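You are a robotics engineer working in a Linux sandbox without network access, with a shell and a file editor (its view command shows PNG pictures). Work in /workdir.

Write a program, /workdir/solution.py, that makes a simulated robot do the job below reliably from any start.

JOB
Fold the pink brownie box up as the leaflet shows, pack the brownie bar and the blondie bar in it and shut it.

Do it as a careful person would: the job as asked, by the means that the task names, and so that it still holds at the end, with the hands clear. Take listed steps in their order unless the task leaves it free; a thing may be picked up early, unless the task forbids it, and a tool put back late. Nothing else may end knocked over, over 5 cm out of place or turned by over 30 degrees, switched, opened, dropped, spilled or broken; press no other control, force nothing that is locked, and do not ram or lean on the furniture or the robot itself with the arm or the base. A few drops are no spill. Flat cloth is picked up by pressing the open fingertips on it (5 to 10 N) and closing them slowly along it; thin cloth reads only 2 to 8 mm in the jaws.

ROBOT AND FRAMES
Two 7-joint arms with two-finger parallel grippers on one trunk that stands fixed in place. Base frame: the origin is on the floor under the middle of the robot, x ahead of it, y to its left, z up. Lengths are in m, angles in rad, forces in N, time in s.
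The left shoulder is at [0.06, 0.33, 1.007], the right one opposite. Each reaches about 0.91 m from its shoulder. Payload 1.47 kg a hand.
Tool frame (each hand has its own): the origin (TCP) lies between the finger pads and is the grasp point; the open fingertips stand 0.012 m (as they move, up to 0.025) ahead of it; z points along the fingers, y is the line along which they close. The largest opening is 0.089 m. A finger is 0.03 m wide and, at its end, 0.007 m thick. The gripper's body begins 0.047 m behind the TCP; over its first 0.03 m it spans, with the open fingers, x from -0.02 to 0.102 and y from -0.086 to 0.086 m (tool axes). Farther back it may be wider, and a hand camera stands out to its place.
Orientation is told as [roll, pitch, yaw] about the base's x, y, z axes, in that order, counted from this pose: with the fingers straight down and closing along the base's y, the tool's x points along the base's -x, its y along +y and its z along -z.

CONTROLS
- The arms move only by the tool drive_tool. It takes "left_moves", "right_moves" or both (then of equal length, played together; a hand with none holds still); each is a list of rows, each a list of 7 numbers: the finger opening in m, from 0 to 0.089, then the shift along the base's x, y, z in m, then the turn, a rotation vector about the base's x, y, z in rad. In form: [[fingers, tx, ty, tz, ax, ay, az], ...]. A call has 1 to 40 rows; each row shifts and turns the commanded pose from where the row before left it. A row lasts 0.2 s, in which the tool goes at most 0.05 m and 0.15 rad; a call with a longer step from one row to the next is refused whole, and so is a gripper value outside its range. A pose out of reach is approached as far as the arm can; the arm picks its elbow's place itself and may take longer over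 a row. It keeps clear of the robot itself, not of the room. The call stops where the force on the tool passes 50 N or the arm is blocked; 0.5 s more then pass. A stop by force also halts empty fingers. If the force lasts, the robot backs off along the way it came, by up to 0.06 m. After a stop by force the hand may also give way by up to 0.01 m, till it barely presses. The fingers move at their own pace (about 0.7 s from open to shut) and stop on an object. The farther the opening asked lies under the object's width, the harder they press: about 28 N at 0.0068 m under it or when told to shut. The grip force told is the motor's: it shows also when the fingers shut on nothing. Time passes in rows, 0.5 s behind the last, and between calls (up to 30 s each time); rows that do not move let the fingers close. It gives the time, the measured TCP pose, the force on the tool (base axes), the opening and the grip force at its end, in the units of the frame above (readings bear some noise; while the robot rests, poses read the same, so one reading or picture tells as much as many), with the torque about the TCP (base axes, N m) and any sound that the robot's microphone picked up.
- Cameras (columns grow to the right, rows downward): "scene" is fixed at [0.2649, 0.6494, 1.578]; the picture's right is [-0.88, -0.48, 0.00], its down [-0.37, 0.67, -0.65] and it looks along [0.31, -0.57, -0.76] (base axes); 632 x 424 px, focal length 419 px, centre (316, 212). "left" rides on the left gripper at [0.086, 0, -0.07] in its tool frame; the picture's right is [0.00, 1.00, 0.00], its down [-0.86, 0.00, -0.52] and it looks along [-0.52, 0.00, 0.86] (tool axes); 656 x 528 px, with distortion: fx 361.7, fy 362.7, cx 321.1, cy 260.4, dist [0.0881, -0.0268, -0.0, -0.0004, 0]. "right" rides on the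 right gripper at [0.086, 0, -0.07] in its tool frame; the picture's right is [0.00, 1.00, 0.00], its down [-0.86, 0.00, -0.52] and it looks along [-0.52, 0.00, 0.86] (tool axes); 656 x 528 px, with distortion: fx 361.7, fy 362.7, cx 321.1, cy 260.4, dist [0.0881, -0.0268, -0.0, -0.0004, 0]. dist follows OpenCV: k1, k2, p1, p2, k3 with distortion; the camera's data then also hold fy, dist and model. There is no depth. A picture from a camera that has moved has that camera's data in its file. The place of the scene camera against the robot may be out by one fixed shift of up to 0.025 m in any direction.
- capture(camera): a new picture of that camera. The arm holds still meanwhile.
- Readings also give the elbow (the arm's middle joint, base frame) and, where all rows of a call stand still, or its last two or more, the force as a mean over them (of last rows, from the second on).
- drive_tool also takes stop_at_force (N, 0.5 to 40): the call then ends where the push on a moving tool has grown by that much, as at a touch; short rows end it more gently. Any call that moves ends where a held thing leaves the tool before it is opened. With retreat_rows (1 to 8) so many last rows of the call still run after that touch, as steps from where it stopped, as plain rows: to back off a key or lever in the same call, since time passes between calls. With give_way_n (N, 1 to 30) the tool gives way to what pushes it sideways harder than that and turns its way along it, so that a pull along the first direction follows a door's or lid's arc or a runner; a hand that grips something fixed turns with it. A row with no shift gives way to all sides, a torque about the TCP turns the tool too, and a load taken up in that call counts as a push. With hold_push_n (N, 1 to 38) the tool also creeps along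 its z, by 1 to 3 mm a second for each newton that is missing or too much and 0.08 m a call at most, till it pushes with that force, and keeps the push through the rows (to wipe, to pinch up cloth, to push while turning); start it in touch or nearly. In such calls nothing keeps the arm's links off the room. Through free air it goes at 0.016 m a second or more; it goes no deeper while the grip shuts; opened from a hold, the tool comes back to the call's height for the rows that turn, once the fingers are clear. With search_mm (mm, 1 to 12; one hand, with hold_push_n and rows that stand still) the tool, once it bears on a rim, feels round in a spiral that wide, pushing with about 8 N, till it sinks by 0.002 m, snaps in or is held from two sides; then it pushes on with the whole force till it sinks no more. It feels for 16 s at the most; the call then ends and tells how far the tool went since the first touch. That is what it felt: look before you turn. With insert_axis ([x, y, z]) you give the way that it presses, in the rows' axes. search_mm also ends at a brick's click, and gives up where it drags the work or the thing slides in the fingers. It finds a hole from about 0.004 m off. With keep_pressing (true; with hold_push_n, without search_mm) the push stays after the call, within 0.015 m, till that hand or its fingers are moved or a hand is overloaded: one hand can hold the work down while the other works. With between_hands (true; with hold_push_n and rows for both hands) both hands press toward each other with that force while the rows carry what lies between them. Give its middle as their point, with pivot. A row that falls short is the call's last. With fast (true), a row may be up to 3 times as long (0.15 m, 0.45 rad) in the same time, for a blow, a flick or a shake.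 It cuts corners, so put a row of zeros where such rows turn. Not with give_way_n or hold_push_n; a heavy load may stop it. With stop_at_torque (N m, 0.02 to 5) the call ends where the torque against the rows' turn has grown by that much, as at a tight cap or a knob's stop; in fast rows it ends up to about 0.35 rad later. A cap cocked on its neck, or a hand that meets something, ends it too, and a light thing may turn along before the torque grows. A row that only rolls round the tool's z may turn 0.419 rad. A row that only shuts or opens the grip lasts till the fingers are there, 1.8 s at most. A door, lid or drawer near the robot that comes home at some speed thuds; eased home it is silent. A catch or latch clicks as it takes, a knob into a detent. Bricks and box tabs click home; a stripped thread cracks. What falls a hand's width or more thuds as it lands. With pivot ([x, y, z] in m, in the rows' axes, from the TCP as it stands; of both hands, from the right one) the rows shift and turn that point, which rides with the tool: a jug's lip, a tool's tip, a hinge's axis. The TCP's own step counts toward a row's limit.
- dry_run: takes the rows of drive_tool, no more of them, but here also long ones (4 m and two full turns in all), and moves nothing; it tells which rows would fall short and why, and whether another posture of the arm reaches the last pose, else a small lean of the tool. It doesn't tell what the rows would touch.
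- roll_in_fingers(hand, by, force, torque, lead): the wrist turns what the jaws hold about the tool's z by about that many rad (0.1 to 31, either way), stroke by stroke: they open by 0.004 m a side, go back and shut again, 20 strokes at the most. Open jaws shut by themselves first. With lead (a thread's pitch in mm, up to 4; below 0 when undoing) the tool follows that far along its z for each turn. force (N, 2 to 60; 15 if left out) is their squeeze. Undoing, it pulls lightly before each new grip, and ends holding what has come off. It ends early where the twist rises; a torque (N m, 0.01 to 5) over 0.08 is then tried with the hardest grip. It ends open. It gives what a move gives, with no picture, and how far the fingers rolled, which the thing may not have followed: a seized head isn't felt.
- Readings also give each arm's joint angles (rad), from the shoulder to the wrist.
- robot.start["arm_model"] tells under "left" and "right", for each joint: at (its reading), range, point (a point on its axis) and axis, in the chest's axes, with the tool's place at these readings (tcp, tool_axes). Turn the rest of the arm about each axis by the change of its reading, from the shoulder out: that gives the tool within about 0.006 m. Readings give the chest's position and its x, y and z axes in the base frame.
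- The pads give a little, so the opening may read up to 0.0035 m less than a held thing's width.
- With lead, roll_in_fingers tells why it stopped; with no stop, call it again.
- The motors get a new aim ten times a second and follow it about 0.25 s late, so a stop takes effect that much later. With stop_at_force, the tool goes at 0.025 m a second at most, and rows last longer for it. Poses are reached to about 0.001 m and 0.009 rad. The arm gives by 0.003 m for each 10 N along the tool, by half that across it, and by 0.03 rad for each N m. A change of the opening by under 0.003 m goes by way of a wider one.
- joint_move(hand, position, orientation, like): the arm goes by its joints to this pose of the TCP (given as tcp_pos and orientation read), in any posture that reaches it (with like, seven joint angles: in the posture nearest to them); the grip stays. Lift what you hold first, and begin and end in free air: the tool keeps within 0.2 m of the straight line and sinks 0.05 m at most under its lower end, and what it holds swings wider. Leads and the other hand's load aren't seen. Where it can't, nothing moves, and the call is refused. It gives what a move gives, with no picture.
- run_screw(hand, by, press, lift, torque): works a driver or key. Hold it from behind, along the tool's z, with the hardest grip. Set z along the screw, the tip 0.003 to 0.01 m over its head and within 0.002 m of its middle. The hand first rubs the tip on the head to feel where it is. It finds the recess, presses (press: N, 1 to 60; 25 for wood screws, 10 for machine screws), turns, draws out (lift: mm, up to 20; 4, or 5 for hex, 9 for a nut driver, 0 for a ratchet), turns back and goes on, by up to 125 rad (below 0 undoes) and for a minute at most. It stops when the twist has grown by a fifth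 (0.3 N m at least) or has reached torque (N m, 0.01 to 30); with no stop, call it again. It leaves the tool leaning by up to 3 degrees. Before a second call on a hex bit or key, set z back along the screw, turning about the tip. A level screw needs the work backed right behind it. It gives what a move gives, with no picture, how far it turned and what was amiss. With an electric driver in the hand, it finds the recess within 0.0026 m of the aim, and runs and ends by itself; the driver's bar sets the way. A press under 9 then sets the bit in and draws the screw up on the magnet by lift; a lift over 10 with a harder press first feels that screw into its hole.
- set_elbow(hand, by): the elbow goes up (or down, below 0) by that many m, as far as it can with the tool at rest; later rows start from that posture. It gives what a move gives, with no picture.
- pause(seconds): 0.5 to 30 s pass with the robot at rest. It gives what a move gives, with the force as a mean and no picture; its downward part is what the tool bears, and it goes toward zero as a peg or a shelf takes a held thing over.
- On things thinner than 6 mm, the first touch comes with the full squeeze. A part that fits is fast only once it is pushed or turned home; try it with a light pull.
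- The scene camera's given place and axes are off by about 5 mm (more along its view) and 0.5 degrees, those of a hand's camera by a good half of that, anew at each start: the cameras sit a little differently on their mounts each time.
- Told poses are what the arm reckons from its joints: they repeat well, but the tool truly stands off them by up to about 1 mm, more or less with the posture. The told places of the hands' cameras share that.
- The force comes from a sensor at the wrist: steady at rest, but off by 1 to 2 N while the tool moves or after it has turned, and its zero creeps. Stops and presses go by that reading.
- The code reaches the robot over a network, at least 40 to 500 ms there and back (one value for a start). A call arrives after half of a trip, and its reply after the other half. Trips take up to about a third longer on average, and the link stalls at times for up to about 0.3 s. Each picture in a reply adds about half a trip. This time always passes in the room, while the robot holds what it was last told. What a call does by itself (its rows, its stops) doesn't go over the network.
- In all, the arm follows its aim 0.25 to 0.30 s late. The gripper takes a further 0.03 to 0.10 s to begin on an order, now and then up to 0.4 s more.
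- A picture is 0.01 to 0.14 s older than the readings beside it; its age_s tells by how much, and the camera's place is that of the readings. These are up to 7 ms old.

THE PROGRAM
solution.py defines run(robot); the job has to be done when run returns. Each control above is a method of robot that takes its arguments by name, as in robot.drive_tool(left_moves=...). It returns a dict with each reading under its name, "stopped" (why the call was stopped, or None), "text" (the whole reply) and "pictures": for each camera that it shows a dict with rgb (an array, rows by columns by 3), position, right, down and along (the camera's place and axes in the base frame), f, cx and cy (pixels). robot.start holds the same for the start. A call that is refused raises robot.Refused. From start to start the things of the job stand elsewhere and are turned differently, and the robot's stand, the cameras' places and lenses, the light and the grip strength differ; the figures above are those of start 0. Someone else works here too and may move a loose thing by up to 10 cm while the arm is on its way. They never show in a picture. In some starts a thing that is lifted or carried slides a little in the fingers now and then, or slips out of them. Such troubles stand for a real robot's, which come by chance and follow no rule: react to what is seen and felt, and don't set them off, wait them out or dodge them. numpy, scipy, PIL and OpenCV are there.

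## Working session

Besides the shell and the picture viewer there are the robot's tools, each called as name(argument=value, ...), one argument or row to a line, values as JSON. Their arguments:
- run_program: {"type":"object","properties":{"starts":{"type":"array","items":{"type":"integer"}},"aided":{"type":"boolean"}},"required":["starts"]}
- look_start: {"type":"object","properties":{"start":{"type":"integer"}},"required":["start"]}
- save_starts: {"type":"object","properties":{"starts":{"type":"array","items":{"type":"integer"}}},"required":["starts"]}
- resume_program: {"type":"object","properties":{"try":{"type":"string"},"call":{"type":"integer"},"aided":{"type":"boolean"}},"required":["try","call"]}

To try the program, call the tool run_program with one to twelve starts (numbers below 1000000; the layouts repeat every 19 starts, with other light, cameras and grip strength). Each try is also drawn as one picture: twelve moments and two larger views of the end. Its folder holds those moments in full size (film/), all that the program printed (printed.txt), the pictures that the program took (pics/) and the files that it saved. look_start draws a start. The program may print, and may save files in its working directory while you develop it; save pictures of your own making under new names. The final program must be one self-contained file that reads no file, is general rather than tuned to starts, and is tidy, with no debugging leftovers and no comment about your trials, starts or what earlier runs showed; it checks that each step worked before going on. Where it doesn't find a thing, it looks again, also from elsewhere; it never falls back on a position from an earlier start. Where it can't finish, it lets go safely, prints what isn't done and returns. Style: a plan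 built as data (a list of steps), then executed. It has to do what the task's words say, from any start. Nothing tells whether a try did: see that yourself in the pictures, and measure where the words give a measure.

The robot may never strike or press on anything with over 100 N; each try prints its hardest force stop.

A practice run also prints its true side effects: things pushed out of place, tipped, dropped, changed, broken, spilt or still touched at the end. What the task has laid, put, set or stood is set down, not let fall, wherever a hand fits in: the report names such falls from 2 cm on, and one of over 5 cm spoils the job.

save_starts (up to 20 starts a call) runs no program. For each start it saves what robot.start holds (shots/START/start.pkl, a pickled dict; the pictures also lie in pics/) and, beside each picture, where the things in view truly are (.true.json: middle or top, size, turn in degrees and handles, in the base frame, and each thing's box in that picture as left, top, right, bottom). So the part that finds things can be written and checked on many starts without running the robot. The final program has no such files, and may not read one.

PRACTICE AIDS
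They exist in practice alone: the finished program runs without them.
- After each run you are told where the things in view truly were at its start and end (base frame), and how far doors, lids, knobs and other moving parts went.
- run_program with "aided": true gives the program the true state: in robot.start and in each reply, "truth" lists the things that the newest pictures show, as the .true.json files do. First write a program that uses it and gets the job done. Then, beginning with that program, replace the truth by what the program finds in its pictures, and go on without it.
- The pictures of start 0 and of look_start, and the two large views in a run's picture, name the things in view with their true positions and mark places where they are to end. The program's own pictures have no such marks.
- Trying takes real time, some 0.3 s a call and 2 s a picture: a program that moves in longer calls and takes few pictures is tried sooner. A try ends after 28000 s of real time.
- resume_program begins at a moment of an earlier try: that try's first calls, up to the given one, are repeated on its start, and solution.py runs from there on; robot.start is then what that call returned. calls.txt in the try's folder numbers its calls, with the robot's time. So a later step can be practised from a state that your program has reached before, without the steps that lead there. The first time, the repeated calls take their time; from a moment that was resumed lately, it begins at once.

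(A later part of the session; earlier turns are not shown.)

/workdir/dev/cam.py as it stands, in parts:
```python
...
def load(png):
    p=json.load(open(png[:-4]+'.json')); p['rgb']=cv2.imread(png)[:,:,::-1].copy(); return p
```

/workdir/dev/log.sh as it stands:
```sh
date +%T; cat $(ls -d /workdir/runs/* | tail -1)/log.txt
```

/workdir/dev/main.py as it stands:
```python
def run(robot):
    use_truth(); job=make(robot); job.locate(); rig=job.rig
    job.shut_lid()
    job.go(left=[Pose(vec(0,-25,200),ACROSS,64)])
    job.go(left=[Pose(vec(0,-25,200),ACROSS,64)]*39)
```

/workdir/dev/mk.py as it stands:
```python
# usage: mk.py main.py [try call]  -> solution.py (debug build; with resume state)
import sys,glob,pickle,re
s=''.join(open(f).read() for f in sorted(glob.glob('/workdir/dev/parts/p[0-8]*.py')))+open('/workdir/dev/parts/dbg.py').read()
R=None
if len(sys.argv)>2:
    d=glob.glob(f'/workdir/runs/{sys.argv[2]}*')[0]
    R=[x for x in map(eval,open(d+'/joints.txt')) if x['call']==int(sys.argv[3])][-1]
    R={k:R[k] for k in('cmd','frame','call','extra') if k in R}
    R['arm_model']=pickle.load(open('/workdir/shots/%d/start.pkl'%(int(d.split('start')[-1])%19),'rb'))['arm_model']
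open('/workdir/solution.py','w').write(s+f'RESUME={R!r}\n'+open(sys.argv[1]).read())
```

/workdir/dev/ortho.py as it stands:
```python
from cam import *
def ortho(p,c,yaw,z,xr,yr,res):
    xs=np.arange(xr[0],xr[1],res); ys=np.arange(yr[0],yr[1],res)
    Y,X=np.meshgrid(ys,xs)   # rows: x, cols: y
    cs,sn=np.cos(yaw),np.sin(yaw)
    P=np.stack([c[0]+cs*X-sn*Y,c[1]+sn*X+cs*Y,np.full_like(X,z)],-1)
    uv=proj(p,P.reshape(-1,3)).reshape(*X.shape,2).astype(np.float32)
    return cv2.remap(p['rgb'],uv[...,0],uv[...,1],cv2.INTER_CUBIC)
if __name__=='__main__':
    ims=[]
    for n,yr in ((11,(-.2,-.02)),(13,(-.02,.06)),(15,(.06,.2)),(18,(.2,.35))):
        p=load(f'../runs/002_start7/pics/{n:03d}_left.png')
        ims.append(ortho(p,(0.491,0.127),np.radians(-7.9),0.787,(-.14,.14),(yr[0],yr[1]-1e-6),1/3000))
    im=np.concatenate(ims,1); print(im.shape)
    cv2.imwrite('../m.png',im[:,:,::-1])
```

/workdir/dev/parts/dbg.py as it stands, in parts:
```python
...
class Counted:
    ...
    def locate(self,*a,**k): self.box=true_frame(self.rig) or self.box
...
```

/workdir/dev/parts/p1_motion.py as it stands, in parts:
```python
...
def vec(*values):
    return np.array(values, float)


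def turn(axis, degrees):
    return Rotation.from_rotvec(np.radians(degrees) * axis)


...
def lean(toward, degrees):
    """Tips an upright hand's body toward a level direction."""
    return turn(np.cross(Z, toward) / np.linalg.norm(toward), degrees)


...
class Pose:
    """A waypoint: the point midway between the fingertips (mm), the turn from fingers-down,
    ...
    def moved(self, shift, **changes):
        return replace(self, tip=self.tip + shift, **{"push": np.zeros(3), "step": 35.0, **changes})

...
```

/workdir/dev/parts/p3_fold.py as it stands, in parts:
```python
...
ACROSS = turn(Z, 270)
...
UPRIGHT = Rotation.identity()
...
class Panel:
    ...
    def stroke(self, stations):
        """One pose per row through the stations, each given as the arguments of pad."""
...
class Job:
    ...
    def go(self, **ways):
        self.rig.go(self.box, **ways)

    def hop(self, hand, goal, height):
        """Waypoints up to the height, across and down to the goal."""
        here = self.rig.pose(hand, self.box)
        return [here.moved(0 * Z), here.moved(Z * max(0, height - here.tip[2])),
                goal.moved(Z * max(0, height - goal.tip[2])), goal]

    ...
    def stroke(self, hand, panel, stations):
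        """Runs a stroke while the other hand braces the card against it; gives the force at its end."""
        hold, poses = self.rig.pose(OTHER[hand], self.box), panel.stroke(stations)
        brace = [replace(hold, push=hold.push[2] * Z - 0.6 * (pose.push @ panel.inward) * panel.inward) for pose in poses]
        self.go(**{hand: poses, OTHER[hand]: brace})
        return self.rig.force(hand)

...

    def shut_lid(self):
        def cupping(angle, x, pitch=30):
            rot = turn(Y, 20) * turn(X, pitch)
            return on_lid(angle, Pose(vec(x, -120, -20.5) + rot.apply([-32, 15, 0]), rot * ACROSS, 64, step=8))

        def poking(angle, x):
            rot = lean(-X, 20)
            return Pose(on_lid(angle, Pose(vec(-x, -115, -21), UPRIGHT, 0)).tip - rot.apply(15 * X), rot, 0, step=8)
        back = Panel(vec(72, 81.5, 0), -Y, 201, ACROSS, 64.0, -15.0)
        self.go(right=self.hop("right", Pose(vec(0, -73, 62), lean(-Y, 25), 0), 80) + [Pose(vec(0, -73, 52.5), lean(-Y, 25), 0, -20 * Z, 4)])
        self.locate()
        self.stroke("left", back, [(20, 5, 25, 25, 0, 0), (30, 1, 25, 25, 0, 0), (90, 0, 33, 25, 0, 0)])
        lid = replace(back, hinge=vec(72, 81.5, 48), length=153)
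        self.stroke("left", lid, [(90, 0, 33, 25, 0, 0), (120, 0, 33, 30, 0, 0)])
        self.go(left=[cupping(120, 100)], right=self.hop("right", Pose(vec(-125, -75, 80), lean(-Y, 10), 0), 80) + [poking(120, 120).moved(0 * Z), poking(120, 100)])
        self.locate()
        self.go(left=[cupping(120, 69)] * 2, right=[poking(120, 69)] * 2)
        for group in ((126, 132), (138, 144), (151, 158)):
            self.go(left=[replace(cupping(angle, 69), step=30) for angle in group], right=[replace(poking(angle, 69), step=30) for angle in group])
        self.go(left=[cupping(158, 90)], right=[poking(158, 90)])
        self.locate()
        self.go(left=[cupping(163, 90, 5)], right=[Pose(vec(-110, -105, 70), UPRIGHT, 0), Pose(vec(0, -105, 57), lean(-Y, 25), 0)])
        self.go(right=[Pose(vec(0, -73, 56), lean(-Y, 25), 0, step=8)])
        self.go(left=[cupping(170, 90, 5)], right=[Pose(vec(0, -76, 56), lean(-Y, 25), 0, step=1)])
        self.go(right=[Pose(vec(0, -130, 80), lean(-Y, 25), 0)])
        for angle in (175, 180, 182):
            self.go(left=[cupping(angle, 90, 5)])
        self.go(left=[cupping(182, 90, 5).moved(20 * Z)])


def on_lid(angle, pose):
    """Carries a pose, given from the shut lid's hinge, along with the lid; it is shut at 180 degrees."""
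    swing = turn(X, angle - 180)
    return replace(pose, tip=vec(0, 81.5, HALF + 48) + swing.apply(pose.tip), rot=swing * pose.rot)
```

resume_program(
  try="039_start7",
  call=99,
  aided=true,
)

```text
start 7: the program crashed; ended at 307 s after 8 calls; force stops 1, the hardest at 50 N; side effects: bake box lid is still touched; bake box right dust is still touched; bake box left dust is still touched; picture: runs/040_start7/film.png
truly, at the start (base frame, m): pink brownie box middle [0.491, 0.127, 0.785], turned -8.0 degrees; brownie bar middle [0.466, -0.186, 0.8], turned 94.0 degrees; pink brownie box inside top [0.492, 0.129, 0.787], turned -8.0 degrees; blondie bar middle [0.376, -0.192, 0.8], turned 94.0 degrees; serving slab middle [0.421, -0.189, 0.787], turned 94.0 degrees; pink brownie box left side middle [0.392, 0.14, 0.785], turned to -0.0 degrees (shut 90.0, open 0.0); pink brownie box left front ear middle [0.377, 0.034, 0.785], turned to -0.0 degrees (shut 90.0, open 0.0); pink brownie box left back ear middle [0.406, 0.245, 0.785], turned to 0.0 degrees (shut 90.0, open 0.0); pink brownie box inner wall middle [0.47, -0.032, 0.785], turned to 0.0 degrees (shut 90.0, open 0.0); pink brownie box front wall middle [0.477, 0.022, 0.785], turned to -0.0 degrees (shut 90.0, open 0.0); pink brownie box wall top middle [0.474, -0.005, 0.785], turned to -0.0 degrees (shut 90.0, open 0.0); pink brownie box back wall middle [0.506, 0.232, 0.785], turned to -0.0 degrees (shut 90.0, open 0.0); pink brownie box left lid wing middle [0.43, 0.346, 0.785], turned to 0.0 degrees (shut 90.0, open 0.0); pink brownie box right side middle [0.591, 0.113, 0.785], turned to -0.0 degrees (shut 90.0, open 0.0); pink brownie box right front ear middle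 [0.577, 0.007, 0.785], turned to -0.0 degrees (shut 90.0, open 0.0); pink brownie box lid middle [0.519, 0.331, 0.785], turned to 0.0 degrees (shut 90.0, open 0.0)
truly, at the end (base frame, m): pink brownie box middle [0.484, 0.102, 0.785], turned -9.0 degrees; brownie bar middle [0.516, 0.098, 0.797], turned 80.0 degrees; pink brownie box inside top [0.485, 0.104, 0.787], turned -9.0 degrees; blondie bar middle [0.454, 0.108, 0.797], turned 81.0 degrees; pink brownie box left lid wing middle [0.417, 0.128, 0.88], turned to 94.5 degrees (shut 90.0, open 0.0); pink brownie box right lid wing middle [0.565, 0.104, 0.881], turned to 68.3 degrees (shut 90.0, open 0.0); pink brownie box lid middle [0.489, 0.131, 0.89], turned to 41.3 degrees (shut 90.0, open 0.0); pink brownie box left side middle [0.409, 0.115, 0.81], turned to 91.3 degrees (shut 90.0, open 0.0); pink brownie box lid flap middle [0.479, 0.067, 0.933], turned to 92.8 degrees (shut 90.0, open 0.0); pink brownie box left front ear middle [0.425, 0.033, 0.809], turned to 89.6 degrees (shut 90.0, open 0.0); pink brownie box left back ear middle [0.448, 0.184, 0.809], turned to 96.6 degrees (shut 90.0, open 0.0); pink brownie box right side middle [0.56, 0.09, 0.809], turned to 88.9 degrees (shut 90.0, open 0.0); pink brownie box wall top middle [0.471, 0.025, 0.833], turned to 87.4 degrees (shut 90.0, open 0.0); pink brownie box right back ear middle [0.546, 0.168, 0.81], turned to 96.2 degrees (shut 90.0, open 0.0); pink brownie box inner wall middle [0.472, 0.029, 0.81], turned to 91.7 degrees (shut 90.0, open 0.0); pink brownie box front wall middle [0.471, 0.021, 0.809], turned to 89.4 degrees (shut 90.0, open 0.0)
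truly, parts that move: pink brownie box left side turns from 90 (shut) to 0 (open) degrees: -0 at the start, -0 to 91.6 on the way, 91.3 at the end; pink brownie box left front ear turns from 90 (shut) to 0 (open) degrees: -0 at the start, -0 to 90.1 on the way, 89.6 at the end; pink brownie box left back ear turns from 90 (shut) to 0 (open) degrees: 0 at the start, 0 to 97.4 on the way, 96.6 at the end; pink brownie box inner wall turns from 90 (shut) to 0 (open) degrees: 0 at the start, 0 to 91.7 on the way, 91.7 at the end; pink brownie box front wall turns from 90 (shut) to 0 (open) degrees: -0 at the start, -0 to 90.6 on the way, 89.4 at the end; pink brownie box wall top turns from 90 (shut) to 0 (open) degrees: -0 at the start, -0 to 89.4 on the way, 87.4 at the end; pink brownie box back wall turns from 90 (shut) to 0 (open) degrees: -0 at the start, -0.1 to 90.9 on the way, 90.7 at the end; pink brownie box left lid wing turns from 90 (shut) to 0 (open) degrees: 0 at the start, 0 to 103.7 on the way, 94.5 at the end
Traceback (most recent call last):
  File "solution.py", line 522, in run
    job.shut_lid()
    ~~~~~~~~~~~~^^
  File "solution.py", line 441, in shut_lid
    self.go(left=[replace(cupping(angle, 69), step=30) for angle in group], right=[replace(poking(angle, 69), step=30) for angle in group])
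    ~~~~~~~^^^^^^^^^^^^^^^^^^^^^^^^^^^^^^^^^^^^^^^^^^^^^^^^^^^^^^^^^^^^^^^^^^^^^^^^^^^^^^^^^^^^^^^^^^^^^^^^^^^^^^^^^^^^^^^^^^^^^^^^^^^^^^^^
  File "solution.py", line 293, in go
    self.rig.go(self.box, **ways)
    ~~~~~~~~~~~^^^^^^^^^^^^^^^^^^
  File "solution.py", line 495, in _logged
    try: _go(self,frame,**ways)
         ~~~^^^^^^^^^^^^^^^^^^^
  File "solution.py", line 202, in go
    raise Trouble(stop)
<run_path>.Trouble: stopped in row 2 (left hand): the force on the tool passed its limit at 50 N (the readings are from after the stop); the commanded pose is now the measured one
```

```bash
sh /workdir/dev/log.sh | cut -c1-170
```

```text
00:46:43
292.4 #100 shut_lid r[ -0.9 -74.5 50.6]g0 F[-4.7 -3.8 24.3] box[0. 0.]0.0 LS=91 RS=91 LFE=90 RFE=90 LBE=92 RBE=90 FW=91 WT=89 IW=90 BW=41 LID=6 LW=51 RW=45 FL=93
296.0 #101 stroke l[ 71. 96.2 163.2]g64 F[-5.4 -1.4 -0.6] r[ -0.9 -74.5 50.8]g0 F[-1.1 -1. 18.5] box[0. 0.]0.0 BW=82 LID=12
298.0 #102 stroke l[ 71.4 35.9 146.5]g64 F[-5.2 -1. 0.1] r[ -0.9 -74.5 50.8]g0 F[-0.9 -1. 18.4] box[0. 0.]0.0 BW=90 LID=29
301.4 #103 shut_lid l[ 72. 25.7 140.6]g64 F[-5.8 -1.2 -0.1] r[-113.9 5.1 132.7]g0 F[ 0.1 -0.2 0.1] box[ 0.2 -1.4]-0.7
303.1 #104 shut_lid l[ 44.6 27.6 142. ]g66 F[ 1.4 -1.1 -0.3] r[-87.4 6.3 132.7]g0 F[-6.5 -1.1 0.4] box[-3.8 -1.5]0.0 LID=27 LW=100 RW=80
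304.1 #105 shut_lid l[ 43.6 8.4 128.7]g66 F[ 0.3 -2.4 0.4] r[-86.6 -10.5 115.2]g0 F[-5.7 -0.1 0.8] box[-4.4 -1.8]-0.2 LID=40 LW=104
305.3 #106 shut_lid l[ 47.8 -3.1 125.8]g69 F[-1.1 4.3 22.2] r[-85.4 -24.1 94.3]g0 F[-3.2 0.1 0.8] box[ -1.1 -12. ]-1.1 RS=89 LBE=97 RBE=98 LID=42 LW=96 RW=73
306.5 #107 shut_lid l[ 50.4 -12.6 123.5]g64 F[-3. -1.9 3.5] r[-84.7 -32.3 73.1]g0 F[-2.2 -1.1 -3.1] box[ -2.3 -26.9]-2.4 RBE=96 WT=87 IW=92 RW=68 stops so far: 1, the har
```

```bash
cd /workdir
python3 - <<'E'
s=open('/workdir/dev/parts/p3_fold.py').read()
a=s.index("    def shut_lid"); b=s.index("def on_lid")
s=s[:a]+'''    def shut_lid(self):
        def cupping(angle, x, force=0, pitch=30):
            rot = turn(Y, 16) * turn(X, pitch)
            return on_lid(angle, Pose(vec(x, -120, -19.5) + rot.apply([-38, 15, 0]), rot * ACROSS, 76, -force * X, 20))

        def poking(angle, x, force=0):
            rot = turn(Y, -16) * turn(X, 45)
            return on_lid(angle, Pose(vec(-x, -110, -19.5) - rot.apply(15 * X), rot, 0, force * X, 20))
        back = Panel(vec(64, 81.5, 0), -Y, 201, ACROSS, 76.0, -15.0)
        self.go(right=self.hop("right", Pose(vec(0, -73, 62), lean(-Y, 25), 0), 80) + [Pose(vec(0, -73, 52.5), lean(-Y, 25), 0, -20 * Z, 4)])
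        self.locate()
        self.stroke("left", back, [(20, 5, 25, 25, 0, 0), (30, 1, 25, 25, 0, 0), (90, 0, 33, 25, 0, 0)])
        lid = replace(back, hinge=vec(64, 81.5, 48), length=153)
        self.stroke("left", lid, [(90, 0, 33, 25, 0, 0), (122, 0, 33, 28, 0, 0)])
        self.go(left=[cupping(122, 100)], right=self.hop("right", Pose(vec(-125, -75, 80), lean(-Y, 10), 0), 80) + [poking(122, 120).moved(0 * Z), poking(122, 100)])
        self.locate()
        squeeze = [(122, 90, 1), (122, 80, 4), (122, 73, 7), (122, 67.5, 11), (122, 67.5, 11)]
        self.go(left=[cupping(*station) for station in squeeze], right=[poking(*station) for station in squeeze])
        for group in ((126, 132), (138, 144), (151, 158)):
            self.go(left=[cupping(angle, 67.5, 11) for angle in group], right=[poking(angle, 67.5, 11) for angle in group])
        self.go(left=[cupping(158, 90)], right=[poking(158, 90)])
        self.locate()
        self.go(left=[cupping(150, 90)])
        self.go(left=[cupping(163, 90, 0, 5)], right=[Pose(vec(-110, -105, 70), UPRIGHT, 0), Pose(vec(0, -105, 57), lean(-Y, 25), 0)])
        self.go(right=[Pose(vec(0, -73, 56), lean(-Y, 25), 0, step=8)])
        self.go(left=[cupping(170, 90, 0, 5)], right=[Pose(vec(0, -76, 56), lean(-Y, 25), 0, step=1)])
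        self.go(right=[Pose(vec(0, -130, 80), lean(-Y, 25), 0)])
        for angle in (175, 180, 182):
            self.go(left=[cupping(angle, 90, 0, 5)])
        self.go(left=[cupping(182, 90, 0, 5).moved(20 * Z)])


'''+s[b:]
open('/workdir/dev/parts/p3_fold.py','w').write(s)
E
python3 dev/mk.py dev/main.py 039 99
```

```text
(no output)
```

resume_program(
  try="039_start7",
  call=99,
  aided=true,
)

```text
start 7: the program ran to its end; ended at 331 s after 21 calls; force stops 0; side effects: none; picture: runs/041_start7/film.png
truly, at the start (base frame, m): pink brownie box middle [0.491, 0.127, 0.785], turned -8.0 degrees; brownie bar middle [0.466, -0.186, 0.8], turned 94.0 degrees; pink brownie box inside top [0.492, 0.129, 0.787], turned -8.0 degrees; blondie bar middle [0.376, -0.192, 0.8], turned 94.0 degrees; serving slab middle [0.421, -0.189, 0.787], turned 94.0 degrees; pink brownie box left side middle [0.392, 0.14, 0.785], turned to -0.0 degrees (shut 90.0, open 0.0); pink brownie box left front ear middle [0.377, 0.034, 0.785], turned to -0.0 degrees (shut 90.0, open 0.0); pink brownie box left back ear middle [0.406, 0.245, 0.785], turned to 0.0 degrees (shut 90.0, open 0.0); pink brownie box inner wall middle [0.47, -0.032, 0.785], turned to 0.0 degrees (shut 90.0, open 0.0); pink brownie box front wall middle [0.477, 0.022, 0.785], turned to -0.0 degrees (shut 90.0, open 0.0); pink brownie box wall top middle [0.474, -0.005, 0.785], turned to -0.0 degrees (shut 90.0, open 0.0); pink brownie box back wall middle [0.506, 0.232, 0.785], turned to -0.0 degrees (shut 90.0, open 0.0); pink brownie box left lid wing middle [0.43, 0.346, 0.785], turned to 0.0 degrees (shut 90.0, open 0.0); pink brownie box right side middle [0.591,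 0.113, 0.785], turned to -0.0 degrees (shut 90.0, open 0.0); pink brownie box right front ear middle [0.577, 0.007, 0.785], turned to -0.0 degrees (shut 90.0, open 0.0); pink brownie box lid middle [0.519, 0.331, 0.785], turned to 0.0 degrees (shut 90.0, open 0.0)
truly, at the end (base frame, m): pink brownie box middle [0.493, 0.126, 0.785], turned -6.0 degrees; pink brownie box wall top middle [0.485, 0.048, 0.833], turned to 89.0 degrees (shut 90.0, open 0.0); pink brownie box front wall middle [0.485, 0.045, 0.809], turned to 89.4 degrees (shut 90.0, open 0.0); pink brownie box left front ear middle [0.438, 0.053, 0.809], turned to 89.6 degrees (shut 90.0, open 0.0); pink brownie box lid middle [0.494, 0.131, 0.831], turned to 91.0 degrees (shut 90.0, open 0.0); pink brownie box right lid wing middle [0.566, 0.121, 0.813], turned to 87.9 degrees (shut 90.0, open 0.0); pink brownie box left lid wing middle [0.421, 0.136, 0.813], turned to 87.8 degrees (shut 90.0, open 0.0); pink brownie box right side middle [0.569, 0.118, 0.809], turned to 90.3 degrees (shut 90.0, open 0.0); pink brownie box left side middle [0.417, 0.134, 0.809], turned to 89.8 degrees (shut 90.0, open 0.0); serving slab middle [0.421, -0.189, 0.787], turned 94.0 degrees; pink brownie box back wall middle [0.502, 0.207, 0.809], turned to 90.5 degrees (shut 90.0, open 0.0); pink brownie box left back ear middle [0.452, 0.208, 0.809], turned to 92.2 degrees (shut 90.0, open 0.0); leaflet middle [0.758, 0.061, 0.916], turned -101.0 degrees
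truly, parts that move: pink brownie box left side turns from 90 (shut) to 0 (open) degrees: -0 at the start, -0 to 91.4 on the way, 89.8 at the end; pink brownie box left front ear turns from 90 (shut) to 0 (open) degrees: -0 at the start, -0 to 90.1 on the way, 89.6 at the end; pink brownie box left back ear turns from 90 (shut) to 0 (open) degrees: 0 at the start, 0 to 92.4 on the way, 92.2 at the end; pink brownie box inner wall turns from 90 (shut) to 0 (open) degrees: 0 at the start, 0 to 90.2 on the way, 90.2 at the end; pink brownie box front wall turns from 90 (shut) to 0 (open) degrees: -0 at the start, -0 to 90.6 on the way, 89.4 at the end; pink brownie box wall top turns from 90 (shut) to 0 (open) degrees: -0 at the start, -0 to 89.2 on the way, 89 at the end; pink brownie box back wall turns from 90 (shut) to 0 (open) degrees: -0 at the start, -0 to 90.6 on the way, 90.5 at the end; pink brownie box left lid wing turns from 90 (shut) to 0 (open) degrees: 0 at the start, 0 to 106.3 on the way, 87.8 at the end
```

```bash
sh /workdir/dev/log.sh | cut -c1-170
```

```text
00:48:37
292.4 #100 shut_lid r[ -0.9 -74.5 50.6]g0 F[-4.7 -3.8 24.3] box[0. 0.]-0.0 LS=91 RS=91 LFE=90 RFE=90 LBE=92 FW=91 WT=89 IW=90 BW=41 LID=6 LW=51 RW=45 FL=93
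296.2 #101 stroke l[ 63.3 96.3 162.9]g76 F[-5.1 -1.3 -0.8] r[ -0.9 -74.5 50.8]g0 F[-1.2 -1.1 18.6] box[0. 0.]0.0 RBE=90 BW=82 LID=11
298.3 #102 stroke l[ 63.1 32.7 144.9]g76 F[-5.2 -0.5 -0.6] r[ -0.9 -74.5 50.8]g0 F[-1.3 -1.1 18.7] box[0. 0.]0.0 BW=90 LID=31
301.5 #103 shut_lid l[ 64.8 24. 139.3]g76 F[-6.1 -1.4 0.1] r[-115.8 2.8 129.7]g0 F[-0. 0.3 0.3] box[-0. -0.5]-0.1
303.2 #104 shut_lid l[ 32.8 24.1 139.9]g78 F[ 5.1 -1.4 -0.5] r[-82.1 2.9 130. ]g0 F[-10.9 -0.9 1.2] box[ 0.3 -1.7]0.4 LW=106 RW=105
304.2 #105 shut_lid l[ 32.7 9.6 128.7]g78 F[ 4.7 -1.7 -0.6] r[-81.9 -10. 115.2]g0 F[-10.1 0.1 1.7] box[ 0.2 -0.7]0.4 LID=40
305.2 #106 shut_lid l[ 32.6 -5. 111.6]g78 F[ 5.5 -1.5 -0.4] r[-81.3 -22.1 93.8]g0 F[-10.7 -0.9 0.6] box[ 0.1 -0.5]0.9 LID=52
306.3 #107 shut_lid l[ 32.5 -17.9 88.6]g78 F[ 5.4 -1.8 -0.1] r[-81.5 -31. 67.2]g0 F[-10.6 -1.3 0.3] box[ 0.1 -0.5]0.9 LID=67
308.4 #109 shut_lid l[ 55.3 -17.5 87.4]g76 F[-5.2 -3.6 -0.7] r[-104.2 -29.3 68.1]g0 F[ 0.5 -0. 0.3] box[ 3.6 -2.1]0.8 LS=90 LW=88 RW=89
309.4 #110 shut_lid l[ 56. -11.6 100.2]g76 F[-5. -2.9 -0.7] box[0. 0.]0.0
311.8 #111 shut_lid l[ 53.9 -20.2 73.1]g77 F[-5.1 -2.1 0.4] r[ 0.3 -105.6 56.7]g0 F[ 0.1 -0.3 0.2] box[ 0.6 -0.4]-0.3 LID=72
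313.6 #112 shut_lid r[ -0.3 -73.2 55.4]g0 F[-0.2 -1.2 -0.7] box[ 0.3 -0.7]-0.1 FL=112
314.8 #113 shut_lid l[ 54.7 -22. 62.4]g77 F[-5.3 -1.1 3.9] r[ -0.6 -75.9 55.6]g0 F[-0.2 -1.9 -2.1] box[ 0.7 -0.9]-0.2 LID=78 FL=119
316.0 #114 shut_lid r[ -0. -129.9 79.9]g0 F[ 0.2 -0.1 0. ] box[ 0.6 -0.7]-0.2 FL=97
317.0 #115 shut_lid l[ 53.2 -23.7 50.9]g77 F[-6.1 -3.2 0.8] box[ 0.2 -1.1]-0.4 LID=84 FL=95
318.0 #116 shut_lid l[ 54. -22.4 41.6]g76 F[-4.9 -2.5 1. ] box[ 0.4 -1.1]-0.4 LID=89 FL=93
319.7 #117 shut_lid l[ 53.9 -22.9 38.4]g77 F[-5.2 -4.1 1.2] box[ 0.4 -1.1]-0.4 LID=91
320.5 #118 shut_lid l[ 53.2 -22.7 57.1]g76 F[-5.1 -3.3 -0.5] box[ 0.4 -1.1]-0.4
322.3 #119 run l[ -0.5 -24.8 199.8]g64 F[-4.8 -1.9 -0.4] box[ 0.3 -1.2]-0.3
330.8 #120 run l[ -0.3 -24.9 199.5]g64 F[-4.8 -2.4 -0.3] box[ 0.3 -1.2]-0.3
```

View /workdir/runs/041_start7/film.png

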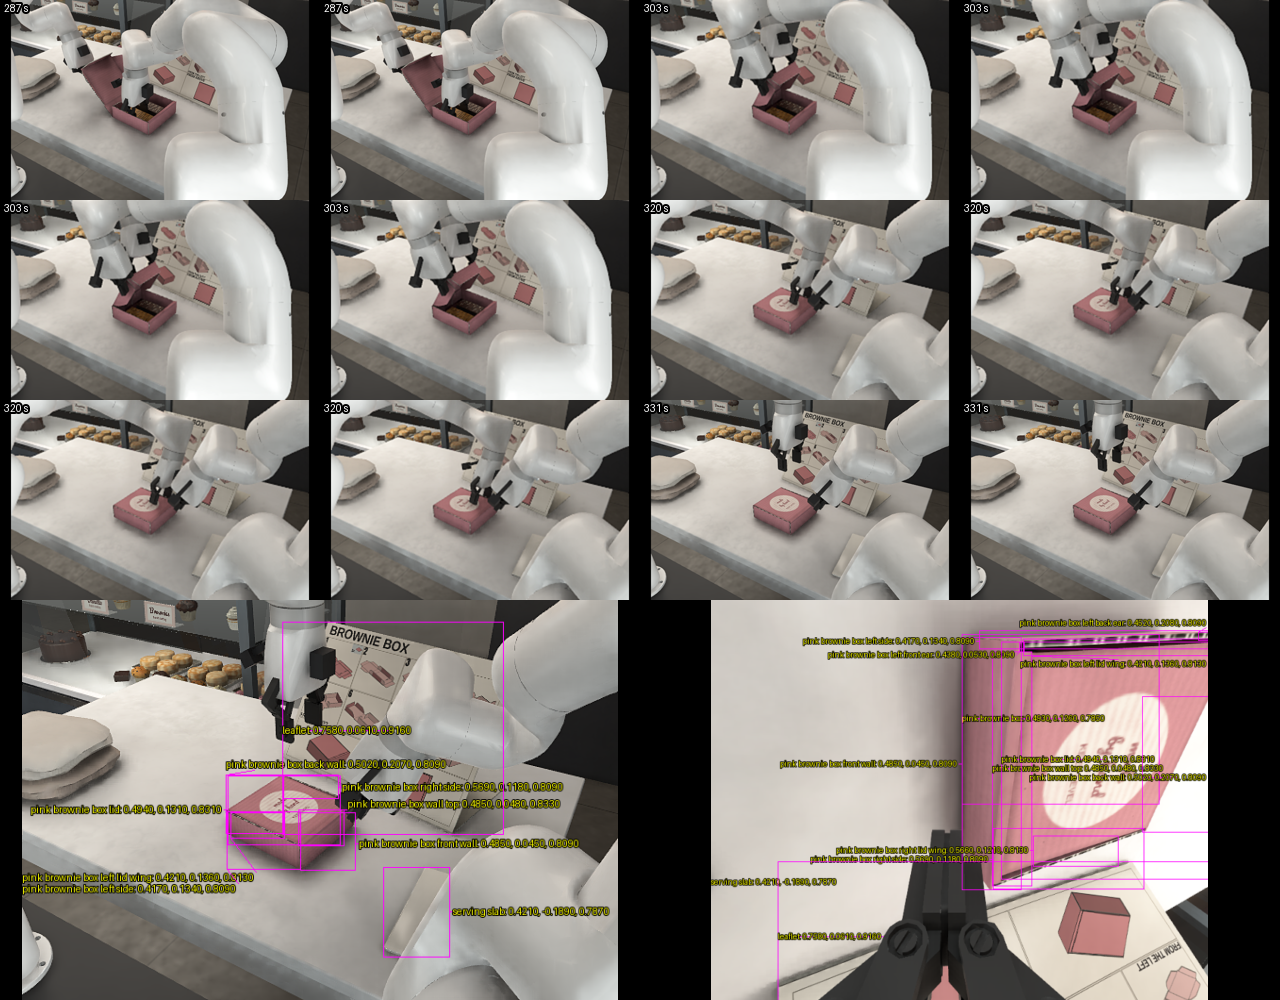

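```bash
cd /workdir; cp -r dev/parts dev/parts_041
```

```text
(no output)
```

```bash
cd /workdir/dev; cat maps.py | head -40; python3 - <<'E'
import glob,numpy as np
np.set_printoptions(precision=2,suppress=True,linewidth=200)
for r in ('035','039','041'):
    d=glob.glob(f'/workdir/runs/{r}*')[0]
    L=[x for x in map(eval,open(d+'/joints.txt'))]
    for h in('left','right'):
        J=np.array([x[h+'_joint angles'] for x in L]); print(r,h,J.min(0),J.max(0),np.array([x[h+'_elbow'] for x in L])[:,2].min())
print(L[0].keys())
import pickle
s=pickle.load(open('/workdir/shots/7/start.pkl','rb')); print(s.keys()); print({k:(v if k!='rgb' else v.shape) for k,v in s['pictures']['left'].items()}); print({k:(v if k!='rgb' else v.shape) for k,v in s['pictures']['scene'].items()})
E
```

```text
from ortho import *
ims=[]
for s in range(19):
    p=load(f'../shots/{s}/pics/000_scene.png')
    im=ortho(p,(0,0),0,0.784,(0.1,1.1),(-.45,.85),1/290)[::-1,::-1].copy()
    for x in np.arange(.2,1.1,.1): cv2.line(im,(0,int((1.1-x)*290)),(6 if abs(x-.5)>.01 else 400,int((1.1-x)*290)),(0,255,0),1)
    cv2.line(im,(int(.85*290),0),(int(.85*290),300),(0,255,0),1)
    cv2.putText(im,str(s),(10,20),0,.7,(255,255,0),2)
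    ims.append(im); print(s,p['position'],p['f'],end=';')
ims.append(ims[0]*0)
cv2.imwrite('../m.png',np.concatenate([np.concatenate(ims[i:i+5],1) for i in range(0,20,5)])[:,:,::-1])
035 left [-0.9  -0.39  0.15  1.52 -0.23  0.41 -0.55] [0.22 0.66 0.81 2.76 0.52 1.23 1.96] 1.2059
035 right [ 0.06  0.02  0.08  0.95 -0.21  0.14 -2.9 ] [ 0.9   1.13  0.64  2.42  0.53  1.19 -1.56] 1.0889
039 left [-0.79 -0.28  0.25  1.62 -0.44  0.41 -0.4 ] [-0.27  0.62  1.22  2.75  0.53  1.21  2.13] 1.2159
039 right [-0.24 -0.14  0.07  1.   -0.29  0.28 -2.42] [ 0.91  1.13  0.92  2.68  0.07  1.18 -0.43] 1.087
041 left [-0.71  0.04  0.39  1.5  -0.28  1.02  0.93] [0.15 0.66 0.59 2.03 0.44 1.41 2.07] 1.2091
041 right [-0.67  0.25  0.78  1.4  -0.67  0.23 -2.44] [ 0.52  0.65  1.26  2.33 -0.08  1.46 -1.84] 1.2178
dict_keys(['stopped', 't', 'left_tcp_pos', 'left_orientation', 'left_wrist_force', 'left_ft_torque', 'left_gripper_width', 'left_gripper_force', 'left_joint angles', 'left_elbow', 'right_tcp_pos', 'right_orientation', 'right_wrist_force', 'right_ft_torque', 'right_gripper_width', 'right_gripper_force', 'right_joint angles', 'right_elbow', "left joints allow a turn about the tool's z of", "right joints allow a turn about the tool's z of", 'chest position', 'chest axes', 'truth', 'tag', 'call', 'frame', 'cmd'])
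dict_keys(['stopped', 'text', 't', 'left_tcp_pos', 'left_orientation', 'left_wrist_force', 'left_ft_torque', 'left_gripper_width', 'left_gripper_force', 'left_joint angles', 'left_elbow', 'right_tcp_pos', 'right_orientation', 'right_wrist_force', 'right_ft_torque', 'right_gripper_width', 'right_gripper_force', 'right_joint angles', 'right_elbow', 'chest position', 'chest axes', 'pictures', 'arm_model'])
{'position': array([0.28, 0.13, 1.15]), 'right': array([ 0.,  1., -0.]), 'down': array([ 0.86, -0.  ,  0.52]), 'along': array([ 0.52, -0.  , -0.86]), 'f': 361.7, 'cx': 321.1, 'cy': 260.4, 'fy': 362.7, 'dist': array([ 0.09, -0.03, -0.  , -0.  ,  0.  ]), 'model': 'radial', 'age_s': 0.034, 'rgb': (528, 656, 3)}
{'position': array([-0.16, -0.31,  1.38]), 'right': array([ 0.51, -0.86,  0.  ]), 'down': array([-0.48, -0.28, -0.83]), 'along': array([ 0.72,  0.42, -0.55]), 'f': 582.5, 'cx': 316.0, 'cy': 212.0, 'age_s': 0.115, 'rgb': (424, 632, 3)}
```

```bash
cd /workdir/dev; python3 maps.py; python3 - <<'E'
import json,numpy as np
print()
for s in range(19):
    T={}
    for c in('scene','left','right'):
        for t in json.load(open(f'/workdir/shots/{s}/pics/000_{c}.true.json'))['things']: T[t['name']]=t
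    print(s,[(k[:7],T[k]['centre'],T[k]['yaw']) for k in('pink brownie box','serving slab','leaflet') if k in T])
E
```

```text
0 [0.2649, 0.6494, 1.578] 419.4;1 [0.5149, 0.7565, 1.5337] 396.2;2 [0.1405, 0.6336, 1.4478] 493.8;3 [0.3296, 0.7333, 1.4023] 463.0;4 [0.1009, 1.1511, 1.5309] 582.5;5 [0.0987, 0.7447, 1.4507] 427.9;6 [0.3239, -0.722, 1.7245] 582.5;7 [-0.1582, -0.306, 1.3765] 582.5;8 [0.0164, 0.8149, 1.8015] 582.5;9 [0.2361, -0.5, 1.3819] 547.7;10 [0.2226, 1.0495, 1.6117] 582.5;11 [0.518, -0.4603, 1.4938] 499.0;12 [0.1268, -0.0795, 1.7323] 582.0;13 [0.3534, 0.775, 1.3925] 464.5;14 [0.4234, 0.7793, 1.5528] 432.3;15 [0.4611, 0.8562, 1.4266] 431.2;16 [0.3695, 0.744, 1.5163] 438.5;17 [0.215, -0.5701, 1.7458] 582.5;18 [0.4213, 0.7109, 1.5253] 447.8;
0 [('pink br', [0.536, 0.169, 0.785], -7.0)]
1 [('pink br', [0.504, 0.201, 0.785], -23.0), ('serving', [0.545, -0.159, 0.787], 91.0)]
2 [('pink br', [0.529, 0.132, 0.785], -9.0), ('serving', [0.638, -0.21, 0.787], -74.0)]
3 [('pink br', [0.606, 0.125, 0.785], -25.0), ('serving', [0.644, -0.173, 0.787], 123.0)]
4 [('pink br', [0.489, 0.17, 0.785], 35.0), ('serving', [0.522, -0.092, 0.787], -85.0)]
5 [('pink br', [0.471, 0.205, 0.785], 3.0), ('serving', [0.622, -0.112, 0.787], 72.0)]
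6 [('pink br', [0.65, 0.122, 0.785], 11.0)]
7 [('pink br', [0.491, 0.127, 0.785], -8.0), ('serving', [0.421, -0.189, 0.787], 94.0)]
8 [('pink br', [0.483, 0.143, 0.785], 6.0), ('serving', [0.559, -0.135, 0.787], -82.0)]
9 [('pink br', [0.369, 0.223, 0.785], 11.0), ('serving', [0.398, -0.049, 0.787], -77.0)]
10 [('pink br', [0.577, 0.106, 0.785], 26.0)]
11 [('pink br', [0.599, 0.259, 0.785], -35.0), ('serving', [0.681, -0.109, 0.787], 114.0)]
12 [('pink br', [0.383, 0.038, 0.785], -8.0), ('serving', [0.47, -0.248, 0.787], 84.0)]
13 [('pink br', [0.618, 0.133, 0.785], -11.0), ('serving', [0.749, -0.114, 0.787], 156.0)]
14 [('pink br', [0.543, 0.181, 0.785], 39.0), ('serving', [0.541, -0.102, 0.787], -81.0)]
15 [('pink br', [0.448, 0.229, 0.785], -36.0), ('serving', [0.487, -0.096, 0.787], -97.0)]
16 [('pink br', [0.573, 0.157, 0.785], -19.0), ('serving', [0.517, -0.167, 0.787], -88.0)]
17 [('pink br', [0.543, 0.204, 0.785], -24.0)]
18 [('pink br', [0.546, 0.149, 0.785], -28.0), ('serving', [0.627, -0.104, 0.787], -81.0)]
```

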